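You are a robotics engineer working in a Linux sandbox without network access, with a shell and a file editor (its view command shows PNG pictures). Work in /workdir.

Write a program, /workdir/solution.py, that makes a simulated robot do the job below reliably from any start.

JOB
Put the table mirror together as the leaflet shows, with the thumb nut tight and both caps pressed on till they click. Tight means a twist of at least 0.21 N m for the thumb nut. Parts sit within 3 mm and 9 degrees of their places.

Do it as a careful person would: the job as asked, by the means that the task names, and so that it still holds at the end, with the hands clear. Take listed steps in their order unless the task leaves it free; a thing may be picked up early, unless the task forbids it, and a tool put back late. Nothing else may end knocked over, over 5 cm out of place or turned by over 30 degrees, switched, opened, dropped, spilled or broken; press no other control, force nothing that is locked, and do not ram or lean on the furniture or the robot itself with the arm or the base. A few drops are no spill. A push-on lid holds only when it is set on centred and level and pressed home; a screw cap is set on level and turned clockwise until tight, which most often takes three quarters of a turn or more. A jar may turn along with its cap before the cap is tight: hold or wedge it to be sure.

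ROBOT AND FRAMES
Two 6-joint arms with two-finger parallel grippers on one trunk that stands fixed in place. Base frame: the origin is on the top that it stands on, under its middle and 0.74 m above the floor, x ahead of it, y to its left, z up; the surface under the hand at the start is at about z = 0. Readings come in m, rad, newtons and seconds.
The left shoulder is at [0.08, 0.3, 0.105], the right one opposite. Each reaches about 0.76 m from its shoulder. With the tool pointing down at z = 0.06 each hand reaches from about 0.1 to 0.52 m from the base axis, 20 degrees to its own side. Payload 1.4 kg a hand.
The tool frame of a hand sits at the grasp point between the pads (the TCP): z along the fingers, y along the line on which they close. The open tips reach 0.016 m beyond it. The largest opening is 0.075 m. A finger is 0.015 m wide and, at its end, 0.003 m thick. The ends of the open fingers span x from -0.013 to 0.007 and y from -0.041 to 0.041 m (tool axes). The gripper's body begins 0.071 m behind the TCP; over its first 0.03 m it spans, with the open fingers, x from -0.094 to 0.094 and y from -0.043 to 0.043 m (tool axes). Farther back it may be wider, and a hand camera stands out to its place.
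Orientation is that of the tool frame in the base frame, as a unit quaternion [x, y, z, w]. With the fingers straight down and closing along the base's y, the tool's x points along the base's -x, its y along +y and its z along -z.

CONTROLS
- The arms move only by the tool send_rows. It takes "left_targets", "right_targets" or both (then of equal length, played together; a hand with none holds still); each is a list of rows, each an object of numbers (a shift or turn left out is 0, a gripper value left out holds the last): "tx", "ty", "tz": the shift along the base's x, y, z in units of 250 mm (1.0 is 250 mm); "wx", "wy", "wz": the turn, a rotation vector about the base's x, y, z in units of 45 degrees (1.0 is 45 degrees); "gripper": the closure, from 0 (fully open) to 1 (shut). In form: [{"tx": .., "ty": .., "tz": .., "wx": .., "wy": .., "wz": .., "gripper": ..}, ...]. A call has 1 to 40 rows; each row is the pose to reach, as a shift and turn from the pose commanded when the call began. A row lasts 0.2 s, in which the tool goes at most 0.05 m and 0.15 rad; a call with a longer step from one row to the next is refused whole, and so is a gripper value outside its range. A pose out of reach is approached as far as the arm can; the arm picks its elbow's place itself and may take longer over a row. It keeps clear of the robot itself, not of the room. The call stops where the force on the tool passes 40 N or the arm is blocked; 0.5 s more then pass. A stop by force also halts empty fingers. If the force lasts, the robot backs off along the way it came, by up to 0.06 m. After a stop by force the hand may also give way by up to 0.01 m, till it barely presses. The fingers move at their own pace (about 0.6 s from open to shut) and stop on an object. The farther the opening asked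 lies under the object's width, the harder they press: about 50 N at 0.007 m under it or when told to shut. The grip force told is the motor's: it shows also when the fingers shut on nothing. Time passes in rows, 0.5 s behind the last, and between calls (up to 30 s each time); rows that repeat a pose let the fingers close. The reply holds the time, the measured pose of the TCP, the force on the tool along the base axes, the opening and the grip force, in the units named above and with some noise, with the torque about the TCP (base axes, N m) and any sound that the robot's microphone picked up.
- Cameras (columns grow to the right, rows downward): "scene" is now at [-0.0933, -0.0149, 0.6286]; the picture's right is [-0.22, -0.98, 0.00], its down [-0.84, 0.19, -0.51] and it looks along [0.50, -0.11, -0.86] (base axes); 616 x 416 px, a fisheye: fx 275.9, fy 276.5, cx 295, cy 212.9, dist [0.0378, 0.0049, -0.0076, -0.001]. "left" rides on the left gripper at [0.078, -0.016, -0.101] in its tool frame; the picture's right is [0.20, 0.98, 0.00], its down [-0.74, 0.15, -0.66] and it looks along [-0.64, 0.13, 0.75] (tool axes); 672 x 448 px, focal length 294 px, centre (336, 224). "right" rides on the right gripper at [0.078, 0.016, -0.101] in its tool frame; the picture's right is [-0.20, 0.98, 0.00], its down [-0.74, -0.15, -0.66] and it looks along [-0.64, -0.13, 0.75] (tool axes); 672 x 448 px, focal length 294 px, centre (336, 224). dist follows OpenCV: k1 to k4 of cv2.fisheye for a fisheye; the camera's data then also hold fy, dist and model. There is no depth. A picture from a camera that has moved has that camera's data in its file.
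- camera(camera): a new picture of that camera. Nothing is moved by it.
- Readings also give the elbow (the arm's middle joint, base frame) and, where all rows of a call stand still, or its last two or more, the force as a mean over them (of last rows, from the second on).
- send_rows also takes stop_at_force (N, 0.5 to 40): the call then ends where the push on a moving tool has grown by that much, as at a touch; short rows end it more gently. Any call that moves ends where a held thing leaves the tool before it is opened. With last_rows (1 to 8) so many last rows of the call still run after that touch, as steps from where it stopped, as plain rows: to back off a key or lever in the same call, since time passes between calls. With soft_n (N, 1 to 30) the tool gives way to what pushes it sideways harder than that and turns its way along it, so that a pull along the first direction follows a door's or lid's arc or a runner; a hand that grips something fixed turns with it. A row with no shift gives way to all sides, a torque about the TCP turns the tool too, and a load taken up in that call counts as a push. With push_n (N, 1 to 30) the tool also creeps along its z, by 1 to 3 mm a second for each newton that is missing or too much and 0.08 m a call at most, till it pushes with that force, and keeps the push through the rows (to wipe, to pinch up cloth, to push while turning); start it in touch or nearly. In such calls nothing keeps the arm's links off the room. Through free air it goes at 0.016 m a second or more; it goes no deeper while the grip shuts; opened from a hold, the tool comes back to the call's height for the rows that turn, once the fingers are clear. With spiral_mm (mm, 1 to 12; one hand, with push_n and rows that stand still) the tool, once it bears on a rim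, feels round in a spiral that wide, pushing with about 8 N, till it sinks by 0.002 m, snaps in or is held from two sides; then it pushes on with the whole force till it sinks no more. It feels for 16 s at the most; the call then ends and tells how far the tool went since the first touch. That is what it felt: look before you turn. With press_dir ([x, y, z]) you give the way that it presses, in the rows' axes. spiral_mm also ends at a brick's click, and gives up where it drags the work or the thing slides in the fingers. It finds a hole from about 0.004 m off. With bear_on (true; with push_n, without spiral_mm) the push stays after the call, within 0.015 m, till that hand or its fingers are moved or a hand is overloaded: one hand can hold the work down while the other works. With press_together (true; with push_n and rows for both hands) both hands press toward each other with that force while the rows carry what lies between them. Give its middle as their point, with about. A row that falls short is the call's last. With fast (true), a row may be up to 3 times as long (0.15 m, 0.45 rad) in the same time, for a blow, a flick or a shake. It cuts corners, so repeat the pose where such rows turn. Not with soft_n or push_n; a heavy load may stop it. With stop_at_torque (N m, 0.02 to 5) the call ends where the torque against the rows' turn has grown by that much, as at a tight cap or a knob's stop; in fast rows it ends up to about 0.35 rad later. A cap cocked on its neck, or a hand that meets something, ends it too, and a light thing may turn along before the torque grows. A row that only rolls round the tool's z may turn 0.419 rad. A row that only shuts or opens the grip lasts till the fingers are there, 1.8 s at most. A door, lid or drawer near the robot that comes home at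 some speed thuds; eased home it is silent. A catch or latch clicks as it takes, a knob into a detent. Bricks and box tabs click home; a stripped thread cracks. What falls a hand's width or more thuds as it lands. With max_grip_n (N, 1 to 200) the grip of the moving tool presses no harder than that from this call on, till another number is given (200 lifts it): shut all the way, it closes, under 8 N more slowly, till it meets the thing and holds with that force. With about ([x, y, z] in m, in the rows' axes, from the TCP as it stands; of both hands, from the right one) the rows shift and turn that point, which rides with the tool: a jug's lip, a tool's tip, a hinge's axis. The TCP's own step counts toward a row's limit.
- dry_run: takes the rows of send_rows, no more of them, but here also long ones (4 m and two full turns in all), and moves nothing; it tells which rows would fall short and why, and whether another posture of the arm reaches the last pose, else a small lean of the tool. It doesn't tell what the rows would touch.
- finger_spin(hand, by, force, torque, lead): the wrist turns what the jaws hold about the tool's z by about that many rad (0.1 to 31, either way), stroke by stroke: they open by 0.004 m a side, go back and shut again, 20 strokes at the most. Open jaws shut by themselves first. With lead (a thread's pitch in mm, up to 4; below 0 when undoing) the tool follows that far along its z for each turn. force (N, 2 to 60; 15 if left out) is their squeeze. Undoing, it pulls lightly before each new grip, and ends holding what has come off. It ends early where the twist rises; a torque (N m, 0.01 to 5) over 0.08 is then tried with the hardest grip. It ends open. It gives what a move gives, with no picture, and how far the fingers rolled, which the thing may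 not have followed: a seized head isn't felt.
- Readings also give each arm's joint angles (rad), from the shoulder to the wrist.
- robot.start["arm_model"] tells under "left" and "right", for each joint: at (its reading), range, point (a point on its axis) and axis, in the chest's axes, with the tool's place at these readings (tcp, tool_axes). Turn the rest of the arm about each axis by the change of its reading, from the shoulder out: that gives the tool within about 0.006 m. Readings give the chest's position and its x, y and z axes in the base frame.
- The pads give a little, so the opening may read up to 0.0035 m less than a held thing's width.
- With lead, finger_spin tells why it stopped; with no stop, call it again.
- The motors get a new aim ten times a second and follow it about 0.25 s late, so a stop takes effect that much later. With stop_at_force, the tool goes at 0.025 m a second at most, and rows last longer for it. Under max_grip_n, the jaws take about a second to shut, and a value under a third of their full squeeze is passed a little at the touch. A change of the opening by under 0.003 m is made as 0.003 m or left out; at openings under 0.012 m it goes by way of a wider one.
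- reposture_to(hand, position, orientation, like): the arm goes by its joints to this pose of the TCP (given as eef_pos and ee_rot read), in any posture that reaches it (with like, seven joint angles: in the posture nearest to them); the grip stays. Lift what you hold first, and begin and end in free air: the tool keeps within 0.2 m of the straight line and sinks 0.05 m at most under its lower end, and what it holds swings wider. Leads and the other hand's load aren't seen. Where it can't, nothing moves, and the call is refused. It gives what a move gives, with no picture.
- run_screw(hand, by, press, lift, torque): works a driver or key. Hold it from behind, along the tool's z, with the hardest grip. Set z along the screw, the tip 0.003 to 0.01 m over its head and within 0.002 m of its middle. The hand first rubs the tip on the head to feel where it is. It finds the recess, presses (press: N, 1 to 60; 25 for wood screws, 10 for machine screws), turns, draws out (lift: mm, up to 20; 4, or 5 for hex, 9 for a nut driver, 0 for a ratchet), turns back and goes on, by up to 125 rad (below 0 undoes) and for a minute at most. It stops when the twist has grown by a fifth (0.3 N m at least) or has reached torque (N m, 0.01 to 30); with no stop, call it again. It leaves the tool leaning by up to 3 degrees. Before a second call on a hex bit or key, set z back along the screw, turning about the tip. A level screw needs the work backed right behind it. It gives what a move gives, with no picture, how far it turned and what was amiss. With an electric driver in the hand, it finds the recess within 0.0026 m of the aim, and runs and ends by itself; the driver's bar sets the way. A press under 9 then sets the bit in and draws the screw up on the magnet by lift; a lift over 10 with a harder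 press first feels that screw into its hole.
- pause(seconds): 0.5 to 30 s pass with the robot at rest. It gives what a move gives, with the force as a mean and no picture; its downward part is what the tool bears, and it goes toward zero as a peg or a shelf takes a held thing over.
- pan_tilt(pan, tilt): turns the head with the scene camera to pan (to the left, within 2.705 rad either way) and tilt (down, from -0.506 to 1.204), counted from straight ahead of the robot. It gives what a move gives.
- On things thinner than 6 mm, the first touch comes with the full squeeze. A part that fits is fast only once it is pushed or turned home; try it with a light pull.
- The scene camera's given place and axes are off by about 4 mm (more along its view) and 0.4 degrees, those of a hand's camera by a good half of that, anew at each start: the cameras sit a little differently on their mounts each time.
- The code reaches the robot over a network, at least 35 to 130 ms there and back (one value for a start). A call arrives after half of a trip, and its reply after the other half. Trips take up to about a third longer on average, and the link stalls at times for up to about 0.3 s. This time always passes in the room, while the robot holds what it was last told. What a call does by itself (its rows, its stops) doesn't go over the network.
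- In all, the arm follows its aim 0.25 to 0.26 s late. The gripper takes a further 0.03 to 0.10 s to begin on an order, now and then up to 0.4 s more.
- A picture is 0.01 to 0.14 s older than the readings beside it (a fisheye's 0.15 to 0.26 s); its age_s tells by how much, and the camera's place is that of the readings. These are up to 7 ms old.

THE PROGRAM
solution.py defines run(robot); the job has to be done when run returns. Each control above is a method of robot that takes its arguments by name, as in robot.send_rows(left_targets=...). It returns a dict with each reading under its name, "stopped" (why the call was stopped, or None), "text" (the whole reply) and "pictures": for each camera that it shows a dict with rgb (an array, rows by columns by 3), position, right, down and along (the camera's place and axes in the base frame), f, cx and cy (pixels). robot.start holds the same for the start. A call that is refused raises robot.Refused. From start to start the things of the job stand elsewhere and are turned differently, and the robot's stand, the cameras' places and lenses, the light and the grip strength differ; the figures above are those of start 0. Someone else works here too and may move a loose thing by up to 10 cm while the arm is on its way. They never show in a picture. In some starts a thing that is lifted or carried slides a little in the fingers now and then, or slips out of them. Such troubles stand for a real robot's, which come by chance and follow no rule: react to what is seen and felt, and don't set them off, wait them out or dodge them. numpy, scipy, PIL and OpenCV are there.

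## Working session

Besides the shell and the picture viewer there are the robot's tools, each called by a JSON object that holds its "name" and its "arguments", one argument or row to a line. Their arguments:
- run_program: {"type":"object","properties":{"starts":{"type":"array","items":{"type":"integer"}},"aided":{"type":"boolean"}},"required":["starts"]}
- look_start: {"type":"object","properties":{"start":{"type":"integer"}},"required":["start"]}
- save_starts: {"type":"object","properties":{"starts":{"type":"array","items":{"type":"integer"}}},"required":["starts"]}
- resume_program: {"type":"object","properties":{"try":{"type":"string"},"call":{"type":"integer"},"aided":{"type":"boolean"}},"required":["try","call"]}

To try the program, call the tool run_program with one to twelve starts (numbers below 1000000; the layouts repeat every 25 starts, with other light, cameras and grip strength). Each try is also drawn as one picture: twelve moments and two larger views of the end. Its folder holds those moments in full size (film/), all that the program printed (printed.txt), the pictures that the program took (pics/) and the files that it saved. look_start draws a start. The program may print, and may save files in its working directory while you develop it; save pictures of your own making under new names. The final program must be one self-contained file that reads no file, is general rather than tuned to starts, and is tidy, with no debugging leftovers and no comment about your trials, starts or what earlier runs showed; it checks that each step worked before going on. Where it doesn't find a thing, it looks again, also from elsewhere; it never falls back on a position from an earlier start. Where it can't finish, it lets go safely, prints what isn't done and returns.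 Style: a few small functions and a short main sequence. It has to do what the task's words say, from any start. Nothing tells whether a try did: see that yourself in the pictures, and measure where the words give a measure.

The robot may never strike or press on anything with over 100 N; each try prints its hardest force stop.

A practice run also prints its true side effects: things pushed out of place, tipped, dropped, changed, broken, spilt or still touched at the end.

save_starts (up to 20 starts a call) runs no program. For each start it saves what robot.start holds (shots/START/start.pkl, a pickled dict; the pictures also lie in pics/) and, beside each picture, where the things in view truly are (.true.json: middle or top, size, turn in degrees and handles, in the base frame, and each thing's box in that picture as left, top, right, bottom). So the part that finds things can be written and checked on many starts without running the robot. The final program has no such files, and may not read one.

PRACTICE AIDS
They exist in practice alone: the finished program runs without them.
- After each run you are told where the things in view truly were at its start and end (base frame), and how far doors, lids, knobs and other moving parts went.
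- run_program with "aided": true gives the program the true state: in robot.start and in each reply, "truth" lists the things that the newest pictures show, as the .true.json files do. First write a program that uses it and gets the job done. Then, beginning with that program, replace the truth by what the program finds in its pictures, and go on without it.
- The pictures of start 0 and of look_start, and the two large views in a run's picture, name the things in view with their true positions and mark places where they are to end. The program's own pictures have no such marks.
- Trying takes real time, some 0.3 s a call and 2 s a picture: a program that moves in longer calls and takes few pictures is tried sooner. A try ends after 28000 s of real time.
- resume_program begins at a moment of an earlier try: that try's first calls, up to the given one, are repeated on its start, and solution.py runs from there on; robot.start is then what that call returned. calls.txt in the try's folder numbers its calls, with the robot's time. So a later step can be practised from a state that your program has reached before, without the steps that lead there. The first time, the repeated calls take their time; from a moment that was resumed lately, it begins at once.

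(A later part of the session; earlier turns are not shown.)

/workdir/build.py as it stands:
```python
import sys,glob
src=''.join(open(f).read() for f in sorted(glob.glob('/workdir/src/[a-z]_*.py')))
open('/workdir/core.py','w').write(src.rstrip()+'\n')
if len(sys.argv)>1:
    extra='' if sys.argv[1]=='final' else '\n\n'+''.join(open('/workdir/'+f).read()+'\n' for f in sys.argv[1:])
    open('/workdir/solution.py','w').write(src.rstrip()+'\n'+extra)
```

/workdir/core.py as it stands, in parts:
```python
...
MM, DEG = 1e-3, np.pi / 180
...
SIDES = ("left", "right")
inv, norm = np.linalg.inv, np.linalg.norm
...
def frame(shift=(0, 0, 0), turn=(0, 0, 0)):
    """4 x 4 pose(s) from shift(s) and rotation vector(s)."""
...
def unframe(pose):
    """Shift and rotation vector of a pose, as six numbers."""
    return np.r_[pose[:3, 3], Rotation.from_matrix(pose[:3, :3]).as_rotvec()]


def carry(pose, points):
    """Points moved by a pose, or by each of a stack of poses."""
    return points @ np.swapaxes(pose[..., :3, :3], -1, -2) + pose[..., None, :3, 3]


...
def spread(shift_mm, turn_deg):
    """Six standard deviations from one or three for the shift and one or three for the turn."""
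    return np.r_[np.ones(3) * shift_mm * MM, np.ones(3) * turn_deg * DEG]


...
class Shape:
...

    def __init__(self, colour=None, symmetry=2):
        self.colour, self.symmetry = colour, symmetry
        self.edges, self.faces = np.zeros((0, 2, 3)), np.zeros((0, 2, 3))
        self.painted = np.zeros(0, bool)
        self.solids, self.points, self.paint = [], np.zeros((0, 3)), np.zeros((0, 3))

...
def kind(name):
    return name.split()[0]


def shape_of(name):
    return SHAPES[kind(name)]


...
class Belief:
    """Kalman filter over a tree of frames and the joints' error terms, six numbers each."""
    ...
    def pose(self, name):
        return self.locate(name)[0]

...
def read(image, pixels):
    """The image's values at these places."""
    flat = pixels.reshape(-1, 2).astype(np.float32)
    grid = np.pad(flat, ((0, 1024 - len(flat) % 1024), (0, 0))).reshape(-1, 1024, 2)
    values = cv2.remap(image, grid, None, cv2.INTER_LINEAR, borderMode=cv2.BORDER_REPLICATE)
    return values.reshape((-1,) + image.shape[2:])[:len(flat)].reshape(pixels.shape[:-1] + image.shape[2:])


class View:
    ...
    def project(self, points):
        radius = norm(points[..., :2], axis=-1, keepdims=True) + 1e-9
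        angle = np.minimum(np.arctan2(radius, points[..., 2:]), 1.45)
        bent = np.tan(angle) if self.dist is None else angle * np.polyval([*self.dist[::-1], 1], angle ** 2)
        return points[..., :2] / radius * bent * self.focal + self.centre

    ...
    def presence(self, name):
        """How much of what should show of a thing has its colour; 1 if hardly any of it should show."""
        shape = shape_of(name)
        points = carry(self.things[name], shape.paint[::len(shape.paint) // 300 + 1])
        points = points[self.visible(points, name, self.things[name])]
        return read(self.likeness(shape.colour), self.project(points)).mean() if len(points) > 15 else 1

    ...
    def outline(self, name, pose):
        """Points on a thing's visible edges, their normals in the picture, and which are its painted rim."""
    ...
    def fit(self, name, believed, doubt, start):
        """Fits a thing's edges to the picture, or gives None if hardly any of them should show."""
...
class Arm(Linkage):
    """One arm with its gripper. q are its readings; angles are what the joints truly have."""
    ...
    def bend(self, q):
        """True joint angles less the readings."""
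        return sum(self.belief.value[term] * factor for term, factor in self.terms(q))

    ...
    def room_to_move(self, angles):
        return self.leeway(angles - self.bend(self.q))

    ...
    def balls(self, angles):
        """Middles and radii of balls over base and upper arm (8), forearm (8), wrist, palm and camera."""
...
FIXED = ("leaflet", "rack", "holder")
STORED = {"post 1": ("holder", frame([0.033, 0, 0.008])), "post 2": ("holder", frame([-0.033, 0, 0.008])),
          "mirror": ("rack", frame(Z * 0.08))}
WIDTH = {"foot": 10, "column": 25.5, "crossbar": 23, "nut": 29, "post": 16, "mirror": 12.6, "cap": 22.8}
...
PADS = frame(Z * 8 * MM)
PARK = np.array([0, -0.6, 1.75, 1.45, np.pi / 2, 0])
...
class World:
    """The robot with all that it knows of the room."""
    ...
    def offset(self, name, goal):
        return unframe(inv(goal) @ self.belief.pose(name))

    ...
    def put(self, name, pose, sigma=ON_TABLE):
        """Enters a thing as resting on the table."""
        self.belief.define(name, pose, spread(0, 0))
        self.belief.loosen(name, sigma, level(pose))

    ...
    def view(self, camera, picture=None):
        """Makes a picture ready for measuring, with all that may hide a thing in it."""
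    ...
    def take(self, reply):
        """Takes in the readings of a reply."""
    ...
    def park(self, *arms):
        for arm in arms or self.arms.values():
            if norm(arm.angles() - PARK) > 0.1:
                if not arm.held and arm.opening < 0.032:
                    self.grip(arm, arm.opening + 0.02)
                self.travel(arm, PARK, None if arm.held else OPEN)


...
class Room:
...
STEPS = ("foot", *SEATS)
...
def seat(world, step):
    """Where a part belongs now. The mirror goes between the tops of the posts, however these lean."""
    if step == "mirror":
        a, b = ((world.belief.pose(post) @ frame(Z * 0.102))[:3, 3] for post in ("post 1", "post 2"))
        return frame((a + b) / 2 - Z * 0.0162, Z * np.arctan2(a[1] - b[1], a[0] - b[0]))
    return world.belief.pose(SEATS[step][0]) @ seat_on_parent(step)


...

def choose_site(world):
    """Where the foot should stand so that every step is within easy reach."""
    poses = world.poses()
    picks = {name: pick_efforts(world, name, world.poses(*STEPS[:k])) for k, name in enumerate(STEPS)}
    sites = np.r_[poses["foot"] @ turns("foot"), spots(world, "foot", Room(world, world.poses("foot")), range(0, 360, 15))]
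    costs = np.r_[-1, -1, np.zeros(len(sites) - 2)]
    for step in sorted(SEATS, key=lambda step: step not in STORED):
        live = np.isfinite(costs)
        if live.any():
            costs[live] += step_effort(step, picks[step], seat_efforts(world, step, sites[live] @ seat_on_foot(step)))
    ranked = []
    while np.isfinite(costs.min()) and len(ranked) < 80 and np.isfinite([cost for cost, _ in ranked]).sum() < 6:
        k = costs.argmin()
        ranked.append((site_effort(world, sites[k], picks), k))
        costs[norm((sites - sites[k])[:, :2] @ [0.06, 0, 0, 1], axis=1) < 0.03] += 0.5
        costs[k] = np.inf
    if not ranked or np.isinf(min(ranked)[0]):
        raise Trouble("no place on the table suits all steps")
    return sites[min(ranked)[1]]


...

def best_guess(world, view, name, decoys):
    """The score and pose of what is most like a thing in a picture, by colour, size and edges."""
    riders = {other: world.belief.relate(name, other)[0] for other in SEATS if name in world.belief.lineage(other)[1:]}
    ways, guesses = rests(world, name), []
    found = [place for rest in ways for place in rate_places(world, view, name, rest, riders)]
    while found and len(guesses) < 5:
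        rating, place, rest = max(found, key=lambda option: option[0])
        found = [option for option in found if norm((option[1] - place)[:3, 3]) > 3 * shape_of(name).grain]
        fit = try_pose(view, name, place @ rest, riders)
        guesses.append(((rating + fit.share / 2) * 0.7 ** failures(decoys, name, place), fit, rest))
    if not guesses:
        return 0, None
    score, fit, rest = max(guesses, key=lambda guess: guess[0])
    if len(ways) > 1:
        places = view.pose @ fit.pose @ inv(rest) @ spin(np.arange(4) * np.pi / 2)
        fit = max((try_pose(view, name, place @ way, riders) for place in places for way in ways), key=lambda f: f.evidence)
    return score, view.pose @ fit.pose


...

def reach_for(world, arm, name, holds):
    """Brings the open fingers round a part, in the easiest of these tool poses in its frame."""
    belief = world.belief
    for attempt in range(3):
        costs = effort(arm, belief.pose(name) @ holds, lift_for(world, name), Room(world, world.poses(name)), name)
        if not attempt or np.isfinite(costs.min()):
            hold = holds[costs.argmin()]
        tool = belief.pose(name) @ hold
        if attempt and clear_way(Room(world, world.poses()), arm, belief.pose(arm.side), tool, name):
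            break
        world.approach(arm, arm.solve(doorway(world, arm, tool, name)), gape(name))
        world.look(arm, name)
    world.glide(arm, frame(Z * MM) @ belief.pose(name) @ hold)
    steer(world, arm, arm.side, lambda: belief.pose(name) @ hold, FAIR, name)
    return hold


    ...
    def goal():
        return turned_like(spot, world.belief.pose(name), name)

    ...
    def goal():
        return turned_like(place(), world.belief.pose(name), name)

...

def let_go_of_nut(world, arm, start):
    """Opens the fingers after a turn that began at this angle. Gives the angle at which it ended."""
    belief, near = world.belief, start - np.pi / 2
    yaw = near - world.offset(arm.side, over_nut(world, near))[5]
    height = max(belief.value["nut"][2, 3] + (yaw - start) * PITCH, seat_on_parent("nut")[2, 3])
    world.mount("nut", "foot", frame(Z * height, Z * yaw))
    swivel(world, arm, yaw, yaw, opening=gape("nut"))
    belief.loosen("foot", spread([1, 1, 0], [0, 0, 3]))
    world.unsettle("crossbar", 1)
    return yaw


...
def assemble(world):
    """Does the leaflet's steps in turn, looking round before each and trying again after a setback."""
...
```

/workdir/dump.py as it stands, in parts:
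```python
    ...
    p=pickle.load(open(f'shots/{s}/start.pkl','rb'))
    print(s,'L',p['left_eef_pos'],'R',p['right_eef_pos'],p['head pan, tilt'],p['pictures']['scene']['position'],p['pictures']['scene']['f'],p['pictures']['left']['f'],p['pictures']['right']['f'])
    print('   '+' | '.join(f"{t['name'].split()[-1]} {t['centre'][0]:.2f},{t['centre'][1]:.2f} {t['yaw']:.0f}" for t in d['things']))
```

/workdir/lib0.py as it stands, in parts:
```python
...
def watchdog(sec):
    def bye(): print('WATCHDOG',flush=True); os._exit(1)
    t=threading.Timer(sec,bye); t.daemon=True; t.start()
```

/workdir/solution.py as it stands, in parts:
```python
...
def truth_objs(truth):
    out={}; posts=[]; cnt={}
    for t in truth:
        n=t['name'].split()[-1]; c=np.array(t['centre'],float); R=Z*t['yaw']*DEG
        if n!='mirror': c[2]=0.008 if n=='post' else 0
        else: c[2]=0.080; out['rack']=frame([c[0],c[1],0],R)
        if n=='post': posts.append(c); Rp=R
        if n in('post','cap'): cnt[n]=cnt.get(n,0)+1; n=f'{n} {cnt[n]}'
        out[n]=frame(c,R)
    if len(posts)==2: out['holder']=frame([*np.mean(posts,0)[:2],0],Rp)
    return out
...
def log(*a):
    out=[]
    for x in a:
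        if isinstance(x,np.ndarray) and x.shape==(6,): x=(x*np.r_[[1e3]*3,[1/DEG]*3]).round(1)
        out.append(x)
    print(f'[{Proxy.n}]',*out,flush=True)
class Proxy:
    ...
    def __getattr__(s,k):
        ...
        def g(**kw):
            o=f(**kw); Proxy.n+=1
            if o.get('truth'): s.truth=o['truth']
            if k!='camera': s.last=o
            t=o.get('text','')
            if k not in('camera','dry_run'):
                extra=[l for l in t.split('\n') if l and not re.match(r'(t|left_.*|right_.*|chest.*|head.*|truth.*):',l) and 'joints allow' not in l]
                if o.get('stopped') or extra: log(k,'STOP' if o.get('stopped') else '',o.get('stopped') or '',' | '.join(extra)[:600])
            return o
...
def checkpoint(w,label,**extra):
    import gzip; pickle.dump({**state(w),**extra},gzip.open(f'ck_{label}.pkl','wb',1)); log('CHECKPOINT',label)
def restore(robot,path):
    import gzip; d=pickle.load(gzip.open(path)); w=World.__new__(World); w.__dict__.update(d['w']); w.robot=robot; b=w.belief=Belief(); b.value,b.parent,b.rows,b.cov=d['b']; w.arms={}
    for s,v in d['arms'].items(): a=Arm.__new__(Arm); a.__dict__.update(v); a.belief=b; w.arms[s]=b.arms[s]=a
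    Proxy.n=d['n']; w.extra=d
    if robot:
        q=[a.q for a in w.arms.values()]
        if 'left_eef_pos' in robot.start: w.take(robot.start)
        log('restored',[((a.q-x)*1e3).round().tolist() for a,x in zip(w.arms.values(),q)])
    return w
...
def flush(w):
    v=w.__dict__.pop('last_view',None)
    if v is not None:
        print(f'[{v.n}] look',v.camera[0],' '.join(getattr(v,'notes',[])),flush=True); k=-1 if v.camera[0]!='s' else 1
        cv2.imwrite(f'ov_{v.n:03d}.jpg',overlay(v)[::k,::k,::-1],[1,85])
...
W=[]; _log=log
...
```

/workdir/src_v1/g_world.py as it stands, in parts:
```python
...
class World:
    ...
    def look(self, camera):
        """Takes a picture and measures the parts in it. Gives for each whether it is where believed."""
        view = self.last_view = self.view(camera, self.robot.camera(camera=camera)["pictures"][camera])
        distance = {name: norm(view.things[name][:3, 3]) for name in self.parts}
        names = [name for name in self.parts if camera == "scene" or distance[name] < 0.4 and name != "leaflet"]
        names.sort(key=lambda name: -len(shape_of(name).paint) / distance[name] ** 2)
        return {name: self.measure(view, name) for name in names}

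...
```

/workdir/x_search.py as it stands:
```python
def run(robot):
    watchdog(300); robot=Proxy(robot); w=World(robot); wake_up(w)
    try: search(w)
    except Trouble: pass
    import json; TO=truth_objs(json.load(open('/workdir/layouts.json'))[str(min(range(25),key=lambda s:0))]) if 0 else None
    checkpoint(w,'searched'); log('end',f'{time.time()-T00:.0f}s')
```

```bash
cd /workdir && python - <<'E'
import json,glob
for s in range(25):
    o=set()
    for f in glob.glob(f'shots/{s}/pics/*.true.json'):
        d=json.load(open(f)); d=d if isinstance(d,list) else d.get('things',d)
        for t in d:
            if t.get('tilt'): o.add((t['name'],t['tilt']))
    if o: print(s,o)
E
cat > dev.py <<'E'
import pickle,time,threading,os,sys,gzip
np.set_printoptions(precision=2,suppress=True,linewidth=170)
def truth_objs(truth):
    out={}; posts=[]; cnt={}
    for t in truth:
        n=t['name'].split()[-1]; c=np.array(t['centre'],float); R=Z*t['yaw']*DEG
        if n!='mirror': c[2]=0.008 if n=='post' else 0
        else: c[2]=0.080; out['rack']=frame([c[0],c[1],0],R)
        if n=='post': posts.append(c); Rp=R
        if n in('post','cap'): cnt[n]=cnt.get(n,0)+1; n=f'{n} {cnt[n]}'
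        out[n]=frame(c,R)
    if len(posts)==2: out['holder']=frame([*np.mean(posts,0)[:2],0],Rp)
    return out
def overlay(view,names=None,sc=2,extra={}):
    im=cv2.resize(view.rgb.astype(np.uint8),None,fx=sc,fy=sc,interpolation=cv2.INTER_CUBIC)
    for n,T in {**view.things,**extra}.items():
        if n.split()[0] in('palm','finger','stand') or (names and n not in names): continue
        P,N,rim=view.outline(n,T)
        for u,r in zip(view.project(carry(T,P)),rim):
            x,y=((u+0.5)*sc-0.5).round().astype(int); cv2.rectangle(im,(x,y),(x+(sc>2),y+(sc>2)),(0,255,0) if r else (255,0,255),-1)
    return im
def from_truth(w,things,noise=None):
    for n,T in truth_objs(things).items():
        if n in STORED: continue
        sy=shape_of(n).symmetry; w.put(n,T,spread([3,3,0.1],[0.1,0.1,{12:10,4:30}.get(sy,3)])); w.missing.discard(n); w.places.append(T[:3,3])
T00=time.time(); W=[]; WALL=collections.Counter(); SAVE=[False]
def watchdog(sec):
    def bye(): print('WATCHDOG',flush=True); os._exit(1)
    t=threading.Timer(sec,bye); t.daemon=True; t.start()
def six(x): return '['+' '.join(f'{v:.1f}' for v in x*np.r_[[1e3]*3,[1/DEG]*3])+']'
def say(*a): print(f'[{Proxy.n}]',*[six(x) if isinstance(x,np.ndarray) and x.shape==(6,) else x for x in a],flush=True)
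def log(*a):
    if W: flush(W[0])
    say(*a)
class Proxy:
    n=0; pics=0; truth=None
    def __init__(s,robot): s.r=robot; s.start=robot.start; s.Refused=robot.Refused
    def __getattr__(s,k):
        f=getattr(s.r,k)
        def g(**kw):
            t0=time.time(); Proxy.n+=1
            try: o=f(**kw)
            except s.Refused as e: log('REFUSED',str(e)[:300]); raise
            WALL[k]+=time.time()-t0; WALL['n '+k]+=1
            if k=='camera': Proxy.truth=o.get('truth'); Proxy.pics+=1
            else: s.last=o
            t=o.get('text','')
            if k not in('camera','dry_run'):
                extra=[l for l in t.split('\n') if l and not re.match(r'(t|left_.*|right_.*|chest.*|head.*|truth.*):',l) and 'joints allow' not in l]
                if o.get('stopped') or extra: log(k,'STOP' if o.get('stopped') else '',' | '.join(extra)[:400])
            return o
        return g
def state(w):
    b=w.belief
    return dict(n=Proxy.n,b=(b.value,b.parent,b.rows,b.cov),w={k:v for k,v in w.__dict__.items() if k not in('robot','belief','arms','last_view','extra')},arms={s:{k:v for k,v in a.__dict__.items() if k!='belief'} for s,a in w.arms.items()})
def checkpoint(w,label,**extra):
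    if SAVE[0]: pickle.dump({**state(w),**extra},gzip.open(f'ck_{Proxy.n:03d}.pkl','wb',1)); log('CHECKPOINT',label,f'{time.time()-T00:.0f}s')
def rebuild(d,robot=None):
    w=World.__new__(World); w.__dict__.update(d['w']); w.robot=robot; b=w.belief=Belief(); b.value,b.parent,b.rows,b.cov=d['b']; w.arms={}
    for s,v in d['arms'].items(): a=Arm.__new__(Arm); a.__dict__.update(v); a.belief=b; w.arms[s]=b.arms[s]=a
    w.extra=d; return w
def restore(robot,path):
    d=pickle.load(gzip.open(path)); w=rebuild(d,robot); Proxy.n=d['n']
    if robot:
        q=[a.q for a in w.arms.values()]
        if 'left_eef_pos' in robot.start: w.take(robot.start)
        log('restored',[((a.q-x)*1e3).round().tolist() for a,x in zip(w.arms.values(),q)])
    return w
def wrap(owner,name):
    def deco(f):
        old=owner[name] if isinstance(owner,dict) else getattr(owner,name)
        g=lambda *a,**k:f(old,*a,**k)
        owner.__setitem__(name,g) if isinstance(owner,dict) else setattr(owner,name,g)
    return deco
G=globals(); FITS=[]
def short(n): return n[:3]+(n[-1] if ' ' in n else '')
@wrap(View,'fit')
def _(f,*a):
    r=f(*a); FITS.append(r); return r
@wrap(World,'measure')
def _(f,w,view,name):
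    FITS.clear(); r=f(w,view,name); fit=max(filter(None,FITS),key=lambda x:x.share,default=None)
    if r is not None: view.notes=getattr(view,'notes',[])+[f"{'' if r else '!'}{short(name)} {fit.share*99:.0f}/{fit.count}"+('' if r or name not in view.things else f' p{view.presence(name):.1f}')]
    return r
def truth_error(w,name,truth):
    if name not in w.poses() or name in FIXED: return ''
    P=w.belief.pose(name); pts=shape_of(name).points; c=carry(P,(pts.min(0)+pts.max(0))[None]/2)[0]
    ts=[t for t in truth if t['name'].split()[-1]==kind(name)]
    if not ts: return ''
    t=min(ts,key=lambda t:norm(t['centre']-c)); e=(c-t['centre'])*1e3; arc=360/shape_of(name).symmetry
    dy=(np.degrees(np.arctan2(P[1,0],P[0,0]))-t['yaw']+arc/2)%arc-arc/2
    return f"{short(name)}({e[0]:.0f},{e[1]:.0f},{e[2]:.0f} y{dy:.0f} t{np.degrees(np.arccos(min(P[2,2],1))):.0f}/{t['tilt']})"
def flush(w):
    v=w.__dict__.pop('last_view',None)
    if v is not None:
        e=' '.join(filter(None,[truth_error(w,n,v.truth) for n in getattr(v,'needed',[])])) if v.truth else ''
        print(f'[{v.n}] look',v.camera[0],' '.join(getattr(v,'notes',[])),'|',e,flush=True)
@wrap(World,'view')
def _(f,w,*a):
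    flush(w); v=w.last_view=f(w,*a); v.n=Proxy.n; v.truth=Proxy.truth; W[:]=[w]
    if SAVE[0]:
        with open('looks.pkl','ab') as o: pickle.dump({**state(w),'camera':a[0],'pic':Proxy.pics,'truth':Proxy.truth},o)
    return v
@wrap(World,'look')
def _(f,w,arm,*needed):
    try: return f(w,arm,*needed)
    finally:
        if hasattr(w,'last_view'): w.last_view.needed=list(dict.fromkeys(needed)); flush(w)
@wrap(G,'best_guess')
def _(f,w,view,name,decoys):
    s,T=f(w,view,name,decoys)
    if s>0.4: say('guess',view.camera[0],name,round(s,2),'' if T is None else f'{T[:2,3]} up{T[2,2]:.0f}')
    return s,T
@wrap(G,'search')
def _(f,w):
    checkpoint(w,next((s for s in STEPS if s not in w.done),'')); return f(w)
@wrap(G,'steer')
def _(f,w,arm,mover,goal,*a):
    n=Proxy.n; f(w,arm,mover,goal,*a); log('steered',mover,w.offset(mover,goal()),Proxy.n-n,'calls')
@wrap(G,'lower')
def _(f,w,arm,goal,way,lag):
    f(w,arm,goal,way,lag); log('lowered',arm.held,w.offset(arm.held,goal))
@wrap(G,'choice')
def _(f,w,costs):
    arm,k=f(w,costs); log('choice',arm.side,k,f'{costs[SIDES.index(arm.side),k]:.1f}'); return arm,k
@wrap(G,'reach_for')
def _(f,w,arm,name,holds):
    w.hold=h=f(w,arm,name,holds); log('at',name,f'pitch {np.degrees(np.arcsin(-h[2,0])):.0f} roll {np.degrees(np.arcsin(h[2,1])):.0f} up {h[2,2]:.1f}'); return h
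@wrap(G,'pick')
def _(f,w,name,costs):
    arm=f(w,name,costs); log('in hand',name,unframe(w.belief.value[name]@w.hold),f'w{arm.opening*1e3:.1f}'); return arm
@wrap(G,'release')
def _(f,w,arm,parent,pose):
    name=arm.held; f(w,arm,parent,pose); log('released',name,parent,w.offset(name,pose))
@wrap(G,'choose_site')
def _(f,w):
    s=f(w); log('site',unframe(s)); return s
@wrap(G,'halfway')
def _(f,w,*a):
    s=f(w,*a); log('halfway',unframe(s[0]),unframe(s[1])); return s
@wrap(G,'let_go_of_nut')
def _(f,w,arm,start):
    y=f(w,arm,start); log('stroke',f'{(y-start)/DEG:.0f}',f"z{w.offset('nut',seat(w,'nut'))[2]*1e3:.1f}",'M',*MOM); MOM.clear(); return y
MOM=[]
@wrap(G,'swivel')
def _(f,w,arm,start,end,*a,**k):
    r=f(w,arm,start,end,*a,**k)
    if end<start: MOM.append(r[arm.side+'_moment'][2])
    return r
@wrap(Trouble,'__init__')
def _(f,s,*a): f(s,*a); log('TROUBLE',*a)
@wrap(G,'run')
def _(f,robot):
    watchdog(1500); SAVE[0]=True; f(Proxy(robot)); log('end',f'{time.time()-T00:.0f}s cpu {time.process_time():.0f}',{k:round(v) for k,v in WALL.items()})
E
cat > mock.py <<'E'
"""kinematic dry run of the whole job on the known layouts"""
import sys,json,time,core
src=open('core.py').read()+open('dev.py').read(); exec(src)
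from scipy.spatial import cKDTree
L=json.load(open('layouts.json')); VERB='v' in sys.argv[2:]
class Refused(Exception): pass
def clearance(w,arm,path,opening):
    poses=w.poses(arm.held); worst=(9,'')
    for n,T in poses.items():
        if n not in TREES: TREES[n]=cKDTree(shape_of(n).points)
        m,r=arm.balls(path); B=inv(T)
        d=(TREES[n].query(carry(B,m[:,4:].reshape(-1,3)))[0].reshape(len(path),-1)-r[4:]).min()
        worst=min(worst,(d,n))
    return worst
TREES={}
def follow(w,arm,path,opening=None,press=False,**o):
    path=np.array(path); Proxy.n+=1
    if arm.room_to_move(path).min()<0: NOTES.append('limit')
    c=clearance(w,arm,path,opening)
    if c[0]<0.001: NOTES.append(f'near {c[1]} {c[0]*1e3:.0f}')
    q=path[-1]-arm.bend(path[-1])
    for _ in range(2): q=path[-1]-arm.bend(q)
    arm.q=q
    if opening is not None: arm.opening=opening
    if press and arm.opening==0: w.clicked=True
    stop='stop_at_torque' in o and w.offset('nut',seat(w,'nut'))[2]<1e-3
    return {'stopped':stop,arm.side+'_moment':[0,0,0.5*press]}
def grip(w,arm,opening):
    if opening==0:
        n=min(w.poses(*FIXED),key=lambda n:norm(carry(w.belief.pose(n),shape_of(n).points)-(w.belief.pose(arm.side)@PADS)[:3,3],axis=1).min()+0.02*(n in w.done or n not in STEPS[:len(w.done)+1]))
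        opening=WIDTH[kind(n)]*MM
    arm.opening=opening
World.follow=follow; World.grip=grip; World.look=lambda *a:None
World.command=lambda w,*a,**k:NOTES.append('spiral')
search=lambda w:None
_say=say
def say(*a):
    if VERB: _say(*a)
    if a[0] in('TROUBLE','halfway'): NOTES.append(a[0] if a[0]=='halfway' else a[1])
    if a[0]=='at': NOTES.append(short(a[1])+a[2].split()[1]+('r'+a[2].split()[3] if a[2].split()[3] not in('0','-0') else ''))
    if a[0]=='site': NOTES.append(str((a[1][:2]*1e3).round()))
def world_for(s):
    st=pickle.load(open(f'shots/{s}/start.pkl','rb'))
    class R: start=st
    R.Refused=Refused
    th=list(L[str(s)]); names=[t['name'] for t in th]
    if 'leaflet' not in names: th.append(dict(name='leaflet',centre=[0.61,-0.1,0],yaw=-90))
    if 'thumb nut' not in names: th.append(dict(name='nut',centre=[0.45,-0.35,0],yaw=0))
    if names.count('post cap')<2: th.append(dict(name='cap',centre=[0.514,-0.254,0] if s==9 else [0.48,-0.2,0],yaw=0))
    w=World(R); from_truth(w,th)
    for arm in w.arms.values(): follow(w,arm,[PARK])
    return w
NOTES=[]
if __name__=='__main__':
  for s in eval(sys.argv[1]):
    w=world_for(s); NOTES.clear(); t=time.time(); Proxy.n=0
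    if not VERB: G['print']=lambda *a,**k:None
    assemble(w)
    try: w.park()
    except Trouble: pass
    G.pop('print',None); print(s,f'{time.time()-t:.0f}s',len(w.done),Proxy.n,'|'.join(NOTES),flush=True)
E
python build.py && timeout 200 python mock.py "[5]" v
```

```text
5 {('forked post', 7)}
11 {('forked post', 7)}
[0] site [120.0 60.0 0.0 -0.0 -0.0 -90.0]
[0] choice left 9 1.3
[2] steered left [-0.0 -0.0 -1.0 0.0 -0.0 -0.0] 0 calls
[2] at foot pitch 0 roll 0 up -1.0
[3] in hand foot [0.0 0.0 0.4 -0.0 0.0 -0.0] w10.0
[5] steered foot [-0.0 -0.0 -0.0 -0.0 0.0 -0.0] 1 calls
[9] lowered foot [-0.0 -0.0 -3.0 -0.0 0.0 -0.0]
[10] released foot None [0.0 0.0 0.0 0.0 0.0 0.0]
done: foot
[10] choice left 1 1.6
[12] steered left [-0.3 -0.0 -1.0 0.0 0.0 -0.0] 0 calls
[12] at column pitch 15 roll 0 up -1.0
[13] in hand column [0.1 0.0 0.5 -0.0 -0.1 0.0] w25.5
[15] steered column [0.0 0.0 -0.0 0.0 -0.0 -0.0] 1 calls
[25] lowered column [0.0 0.0 -3.0 0.0 -0.0 -0.0]
[26] released column foot [0.0 0.0 0.0 0.0 0.0 0.0]
done: column
[26] choice left 1 1.1
[28] steered left [-0.2 -0.0 -1.0 0.0 0.0 -0.0] 0 calls
[28] at crossbar pitch 12 roll 0 up -1.0
[29] in hand crossbar [0.1 0.0 0.8 -0.0 -0.0 -0.0] w23.0
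[31] steered crossbar [0.0 0.0 -0.0 0.0 -0.0 0.0] 1 calls
[36] lowered crossbar [0.0 0.0 -3.0 0.0 -0.0 0.0]
[37] released crossbar foot [0.0 0.0 0.0 0.0 0.0 0.0]
done: crossbar
[37] choice left 0 1.8
[39] steered left [-0.0 -0.0 -1.0 0.0 -0.0 -0.0] 0 calls
[39] at nut pitch 0 roll 0 up -1.0
[40] in hand nut [0.0 0.0 0.7 -0.0 0.0 0.0] w29.0
[42] steered nut [0.0 -0.0 -0.0 -0.0 -0.0 -0.0] 1 calls
[46] lowered nut [0.0 -0.0 -3.0 -0.0 -0.0 -0.0]
[47] released nut foot [0.0 0.0 0.0 0.0 0.0 0.0]
[49] steered left [0.0 0.0 -1.0 -0.0 0.0 0.0] 0 calls
[49] at nut pitch 0 roll 0 up -1.0
[52] stroke -180 z7.2 M 0.5
[56] stroke -180 z6.7 M 0.5
[60] stroke -180 z6.2 M 0.5
[64] stroke -180 z5.7 M 0.5
[68] stroke -180 z5.2 M 0.5
[72] stroke -180 z4.7 M 0.5
[76] stroke -180 z4.2 M 0.5
[80] stroke -180 z3.7 M 0.5
[84] stroke -180 z3.2 M 0.5
[88] stroke -180 z2.7 M 0.5
[92] stroke -180 z2.2 M 0.5
[96] stroke -180 z1.7 M 0.5
[100] stroke -180 z1.2 M 0.5
[104] stroke -180 z0.7 M 0.5
[108] stroke -180 z0.2 M 0.5
[116] stroke 0 z0.2 M 0.0 0.0 0.0 0.0 0.0 0.5
done: nut
[117] choice left 1 1.6
[119] steered left [-0.3 -0.0 -1.0 0.0 0.0 -0.0] 0 calls
[119] at post 1 pitch 15 roll 0 up -1.0
[120] in hand post 1 [0.2 -0.0 0.8 -0.0 -0.0 0.0] w16.0
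[122] steered post 1 [-0.0 -0.0 0.0 -0.0 0.0 -0.0] 1 calls
[127] lowered post 1 [-0.0 -0.0 -3.0 -0.0 0.0 -0.0]
[128] released post 1 crossbar [0.0 0.0 0.0 0.0 0.0 0.0]
done: post 1
[128] choice left 1 1.5
[130] steered left [-0.3 -0.0 -1.0 0.0 0.0 -0.0] 0 calls
[130] at post 2 pitch 15 roll 0 up -1.0
[131] in hand post 2 [0.2 0.0 0.8 -0.0 0.0 0.0] w16.0
[133] steered post 2 [-0.0 -0.0 -0.0 -0.0 0.0 0.0] 1 calls
[138] lowered post 2 [-0.0 -0.0 -3.0 -0.0 0.0 0.0]
[139] released post 2 crossbar [0.0 0.0 0.0 0.0 0.0 0.0]
done: post 2
[139] choice right 2 2.0
[142] steered right [-0.4 0.0 -0.9 -0.0 0.0 0.0] 0 calls
[142] at mirror pitch 25 roll 0 up -0.9
[143] in hand mirror [0.2 -0.0 0.4 0.0 -0.0 -0.0] w12.6
[145] steered mirror [0.0 -0.0 0.0 -0.0 -0.0 0.0] 1 calls
[150] lowered mirror [0.0 -0.0 -3.0 -0.0 -0.0 0.0]
[151] released mirror crossbar [0.0 0.0 0.0 0.0 0.0 0.0]
done: mirror
[151] choice right 1 2.7
[153] steered right [-0.4 0.0 -0.9 -0.0 0.0 0.0] 0 calls
[153] at cap 1 pitch 22 roll 0 up -0.9
[154] in hand cap 1 [0.2 -0.0 0.7 0.0 -0.0 -0.0] w22.8
[156] steered cap 1 [0.0 -0.0 0.0 -0.0 -0.0 0.0] 1 calls
[160] lowered cap 1 [0.0 -0.0 -3.0 -0.0 -0.0 0.0]
[161] released cap 1 post 1 [0.0 0.0 0.0 0.0 0.0 0.0]
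[161] choice right 14 0.6
[163] steered right [0.0 0.0 -0.0 -0.0 0.0 0.0] 1 calls
done: cap 1
[166] choice left 5 2.8
[169] steered left [-0.6 -0.0 -0.8 0.0 0.0 -0.0] 0 calls
[169] at cap 2 pitch 38 roll 0 up -0.8
[170] in hand cap 2 [0.5 0.0 0.7 -0.0 -0.0 0.0] w22.8
[172] steered cap 2 [-0.0 0.0 0.0 -0.0 -0.0 -0.0] 1 calls
[176] lowered cap 2 [-0.0 0.0 -3.0 -0.0 0.0 -0.0]
[177] released cap 2 post 2 [0.0 0.0 0.0 0.0 0.0 0.0]
[177] choice left 32 0.6
[179] steered left [0.0 0.0 -0.0 0.0 -0.0 -0.0] 1 calls
done: cap 2
5 31s 9 183 [120.  60.]|foo0|col15|cro12|nut0|nut0|pos115|pos215|mir25|cap122|cap238
```

```bash
cd /workdir && python build.py dev.py && (OMP_NUM_THREADS=1 timeout 1500 python mock.py "range(25)" > /tmp/mock.txt 2>&1 &)
```

```text
(no output)
```

{"name": "run_program", "arguments": {
  "starts": [11,2],
  "aided": true
}}

```text
start 11: the program ran to its end; ended at 740 s after 374 calls; force stops 0; side effects: none; picture: runs/025_start11/film.png
truly, at the start (base frame, m): mirror foot middle [0.285, 0.089, 0.044], turned -1.0 degrees; cream column middle [0.43, 0.354, 0.025], turned -113.0 degrees; crossbar middle [0.142, 0.237, 0.016], turned -94.0 degrees; forked post middle [0.391, 0.253, 0.059], turned -90.0 degrees; forked post middle [0.396, 0.187, 0.059], turned -90.0 degrees; round mirror middle [0.396, -0.24, 0.08], turned -90.0 degrees; thumb nut middle [0.37, -0.043, 0.008], turned 14.0 degrees; post cap middle [0.44, 0.068, 0.009], turned 123.0 degrees; post cap middle [0.333, -0.207, 0.009], turned -22.0 degrees; leaflet middle [0.59, 0.02, 0.133], turned -93.0 degrees
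truly, at the end (base frame, m): mirror foot middle [0.125, 0.062, 0.044], turned -91.0 degrees; cream column middle [0.125, 0.062, 0.041], turned 131.0 degrees; crossbar middle [0.125, 0.062, 0.082], turned 88.0 degrees; forked post middle [0.128, 0.142, 0.127], turned -92.0 degrees; forked post middle [0.122, -0.018, 0.127], turned -92.0 degrees; round mirror middle [0.125, 0.062, 0.162], turned -92.0 degrees; thumb nut middle [0.125, 0.062, 0.083], turned 124.0 degrees; post cap middle [0.128, 0.142, 0.179], turned 88.0 degrees; post cap middle [0.122, -0.018, 0.179], turned -2.0 degrees
ap1(3,0,1 y-0 t0/1)
[318] look r pos1 94/137 foo 97/190 cro 86/153 cap1 83/115 !col 51/37 p0.0 nut 77/32 | foo(3,0,-1 y-0 t0/0) pos1(2,0,-0 y0 t1/0) cap1(3,1,0 y-0 t1/2)
[319] steered cap 1 [-0.4 0.3 1.7 0.2 0.2 0.1] 5 calls
[323] lowered cap 1 [0.8 0.8 2.2 1.0 -0.5 -0.1]
[326] look r pos1 92/148 foo 87/174 cro 84/145 pos2 93/91 cap1 83/145 col 70/33 !nut 65/30 p0.6 | cap1(2,1,0 y-1 t1/0)
[326] released cap 1 post 1 [-0.9 1.0 0.6 0.6 -0.3 -0.8]
[326] choice right 10 0.6
[328] look r pos1 93/156 foo 96/148 cro 86/129 pos2 91/93 cap1 83/181 !col 63/35 p0.0 !nut 56/30 p0.6 | foo(3,0,-1 y0 t0/0) cap1(2,1,0 y-0 t1/0)
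[330] look r pos1 91/171 foo 97/169 cro 87/138 pos2 94/79 cap1 83/166 !col 64/36 p0.0 nut 72/33 | foo(3,0,-1 y0 t0/0) cap1(2,1,1 y-0 t1/0)
[331] steered right [0.4 1.4 -0.1 -0.2 -0.1 -0.1] 4 calls
[334] send_rows  heard: snap
done: cap 1
[336] CHECKPOINT cap 2 831s
[337] look s foo 93/65 rac 92/41 !cro 57/89 p0.8 !pos2 67/34 p0.8 hol 74/87 cap1 68/57 | 
[337] choice left 2 3.0
[341] look l !hol 59/35 p1.0 cap2 86/131 | cap2(3,-1,-0 y-0 t0/0)
[343] look l cap2 88/183 | cap2(3,-1,-0 y-0 t0/0)
[345] look l cap2 83/164 | cap2(3,-1,-0 y-0 t0/0)
[346] steered left [-0.2 -0.2 -0.4 -0.0 0.0 -0.1] 4 calls
[346] at cap 2 pitch 30 roll 0 up -0.9
[349] look l cap2 86/111 | cap2(3,-1,0 y0 t1/1)
[349] in hand cap 2 [-0.4 -0.0 0.4 -0.0 0.8 0.1] w21.8
[351] look l pos2 91/119 foo 98/119 cro 81/214 cap2 80/114 pos1 77/36 col 72/38 nut 82/33 | foo(3,-0,-1 y-0 t0/0) pos2(3,0,0 y0 t0/0) cap2(4,-0,0 y0 t1/2)
[355] look l pos2 87/88 foo 95/152 cro 76/122 cap2 72/114 col 78/41 nut 87/32 | foo(3,-1,-1 y-0 t0/0) pos2(3,0,0 y0 t0/0) cap2(3,-1,0 y0 t1/1)
[355] steered cap 2 [0.2 0.2 0.1 -0.3 -0.1 0.3] 5 calls
[359] lowered cap 2 [-0.2 -1.8 1.5 -1.3 -0.7 -1.0]
[362] look l pos2 94/112 foo 95/142 cro 79/137 pos1 80/73 cap2 70/145 col 78/36 nut 80/29 | cap2(4,-0,1 y-0 t1/0)
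[362] released cap 2 post 2 [0.0 -0.1 0.7 0.1 0.8 -0.1]
[362] choice left 32 0.6
[364] look l pos2 94/133 foo 95/46 cro 93/108 pos1 94/42 cap2 82/140 col 84/25 nut 89/53 cap1 83/37 | foo(4,-1,-1 y0 t0/0) cap2(4,-0,0 y-0 t0/0)
[366] look l pos2 96/147 foo 97/53 cro 96/66 pos1 94/43 cap2 76/136 col 90/39 nut 84/55 cap1 81/35 | foo(4,-1,-1 y0 t0/0) cap2(4,-0,0 y-0 t0/0)
[366] steered left [-0.2 1.2 -0.0 -0.6 0.1 -0.1] 3 calls
[370] send_rows  heard: snap
done: cap 2
the mirror is assembled
[374] end 882s cpu 71 {'pan_tilt': 1, 'n pan_tilt': 1, 'send_rows': 722, 'n send_rows': 282, 'camera': 79, 'n camera': 91}

start 2: the program ran to its end; ended at 773 s after 379 calls; force stops 0; side effects: none; picture: runs/025_start2/film.png
truly, at the start (base frame, m): mirror foot middle [0.428, -0.299, 0.044], turned -106.0 degrees; cream column middle [0.24, -0.042, 0.025], turned 159.0 degrees; crossbar middle [0.221, 0.217, 0.016], turned 149.0 degrees; forked post middle [0.243, 0.105, 0.059], turned -45.0 degrees; forked post middle [0.289, 0.059, 0.059], turned -45.0 degrees; round mirror middle [0.591, -0.243, 0.08], turned -45.0 degrees; thumb nut middle [0.335, -0.178, 0.008], turned -111.0 degrees; post cap middle [0.371, -0.069, 0.009], turned -74.0 degrees; post cap middle [0.542, -0.1, 0.009], turned 49.0 degrees; leaflet middle [0.58, 0.092, 0.133], turned -42.0 degrees
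truly, at the end (base frame, m): mirror foot middle [0.157, -0.003, 0.044], turned 25.0 degrees; cream column middle [0.157, -0.003, 0.041], turned 155.0 degrees; crossbar middle [0.157, -0.004, 0.082], turned -155.0 degrees; forked post middle [0.229, 0.03, 0.127], turned -156.0 degrees; forked post middle [0.084, -0.037, 0.127], turned 25.0 degrees; round mirror middle [0.156, -0.004, 0.162], turned 25.0 degrees; thumb nut middle [0.157, -0.003, 0.083], turned 169.0 degrees; post cap middle [0.084, -0.037, 0.179], turned -65.0 degrees; post cap middle [0.23, 0.03, 0.179], turned 24.0 degrees
8 | cap1(3,7,-0 y-0 t0/0)
[317] in hand cap 1 [-1.2 0.0 -0.6 0.1 -0.2 0.0] w21.6
[319] look r pos1 92/119 foo 99/89 cro 81/153 cap1 85/103 col 84/40 !nut 65/34 p0.4 | foo(3,6,-1 y0 t0/0) pos1(3,6,-0 y1 t0/0) cap1(4,6,0 y0 t0/0)
[322] look r pos1 93/110 foo 98/112 cro 78/104 !pos2 43/40 p0.7 cap1 77/106 col 83/47 !nut 59/34 p0.4 | foo(4,6,-1 y0 t0/0) pos1(4,6,-0 y1 t0/0) cap1(4,6,0 y0 t0/1)
[322] steered cap 1 [-0.3 0.4 0.4 0.3 -0.1 -0.2] 4 calls
[326] lowered cap 1 [0.9 0.2 1.3 0.9 -0.2 0.2]
[329] look r pos1 81/177 foo 98/80 cro 81/136 cap1 79/156 col 88/34 !nut 64/34 p0.4 | cap1(4,6,-0 y1 t1/0)
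[329] released cap 1 post 1 [-0.6 0.1 0.2 -0.6 -0.9 0.8]
[329] choice right 34 0.7
[331] look r pos1 92/130 foo 98/79 cro 72/109 !pos2 43/58 p0.9 cap1 84/144 col 96/53 nut 82/52 | foo(4,6,-1 y1 t0/0) cap1(4,6,0 y1 t1/0)
[333] look r pos1 93/140 foo 97/103 cro 81/71 pos2 84/56 cap1 84/131 col 97/52 nut 76/54 | foo(4,6,-1 y1 t0/0) cap1(4,6,0 y1 t1/0)
[333] steered right [0.6 -0.4 1.0 -0.2 0.3 -0.2] 3 calls
[337] send_rows  heard: snap
done: cap 1
[339] CHECKPOINT cap 2 873s
[340] look s foo 91/56 cro 68/108 rac 70/145 !pos2 70/34 p0.7 hol 72/76 !cap2 67/28 p0.5 | 
[342] look r foo 98/94 hol 85/66 cap2 86/110 | 
[342] choice right 2 3.3
[344] look r rac 91/74 cap2 91/162 | cap2(3,8,-0 y-0 t0/0)
[346] look r rac 91/79 cap2 84/163 | cap2(3,8,-0 y-0 t0/0)
[347] steered right [0.0 0.1 0.1 -0.1 -0.1 -0.2] 2 calls
[347] at cap 2 pitch 30 roll 0 up -0.9
[350] look r rac 90/117 cap2 88/114 | cap2(4,8,-0 y0 t1/0)
[350] in hand cap 2 [-0.6 0.0 -0.5 0.0 0.7 0.2] w21.6
[352] look r !pos2 58/34 p0.1 hol 86/79 cap2 84/114 pos2 85/159 | foo(3,6,-1 y-0 t0/0) pos2(4,6,-1 y-2 t0/0) cap2(3,6,-1 y1 t1/1)
[357] look r cro 84/17 pos2 84/70 hol 89/90 | foo(4,8,-1 y-2 t0/0) pos2(5,7,-1 y-0 t0/0) cap2(3,6,-0 y0 t0/1)
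[360] steered cap 2 [-0.6 0.4 0.0 0.1 -0.0 -0.1] 9 calls
[364] lowered cap 2 [-0.8 -1.0 2.4 -0.0 -0.0 -0.1]
[367] look r pos2 99/25 hol 89/42 cap2 86/107 | cap2(5,6,-2 y-1 t1/0)
[367] released cap 2 post 2 [-0.2 1.3 -0.5 0.3 -0.2 0.1]
[367] choice right 34 0.7
[369] look r pos2 87/59 hol 90/45 cap2 83/91 | foo(4,8,-1 y-1 t0/0) cap2(3,6,-0 y-0 t1/0)
[371] look r pos2 91/65 hol 90/54 cap2 80/79 | foo(4,8,-1 y-1 t0/0) cap2(3,6,-0 y-0 t1/0)
[371] steered right [1.2 -0.5 0.7 -0.1 -0.2 -0.1] 3 calls
[375] send_rows  heard: snap
done: cap 2
the mirror is assembled
[379] end 931s cpu 94 {'pan_tilt': 1, 'n pan_tilt': 1, 'send_rows': 750, 'n send_rows': 285, 'camera': 77, 'n camera': 93}
```

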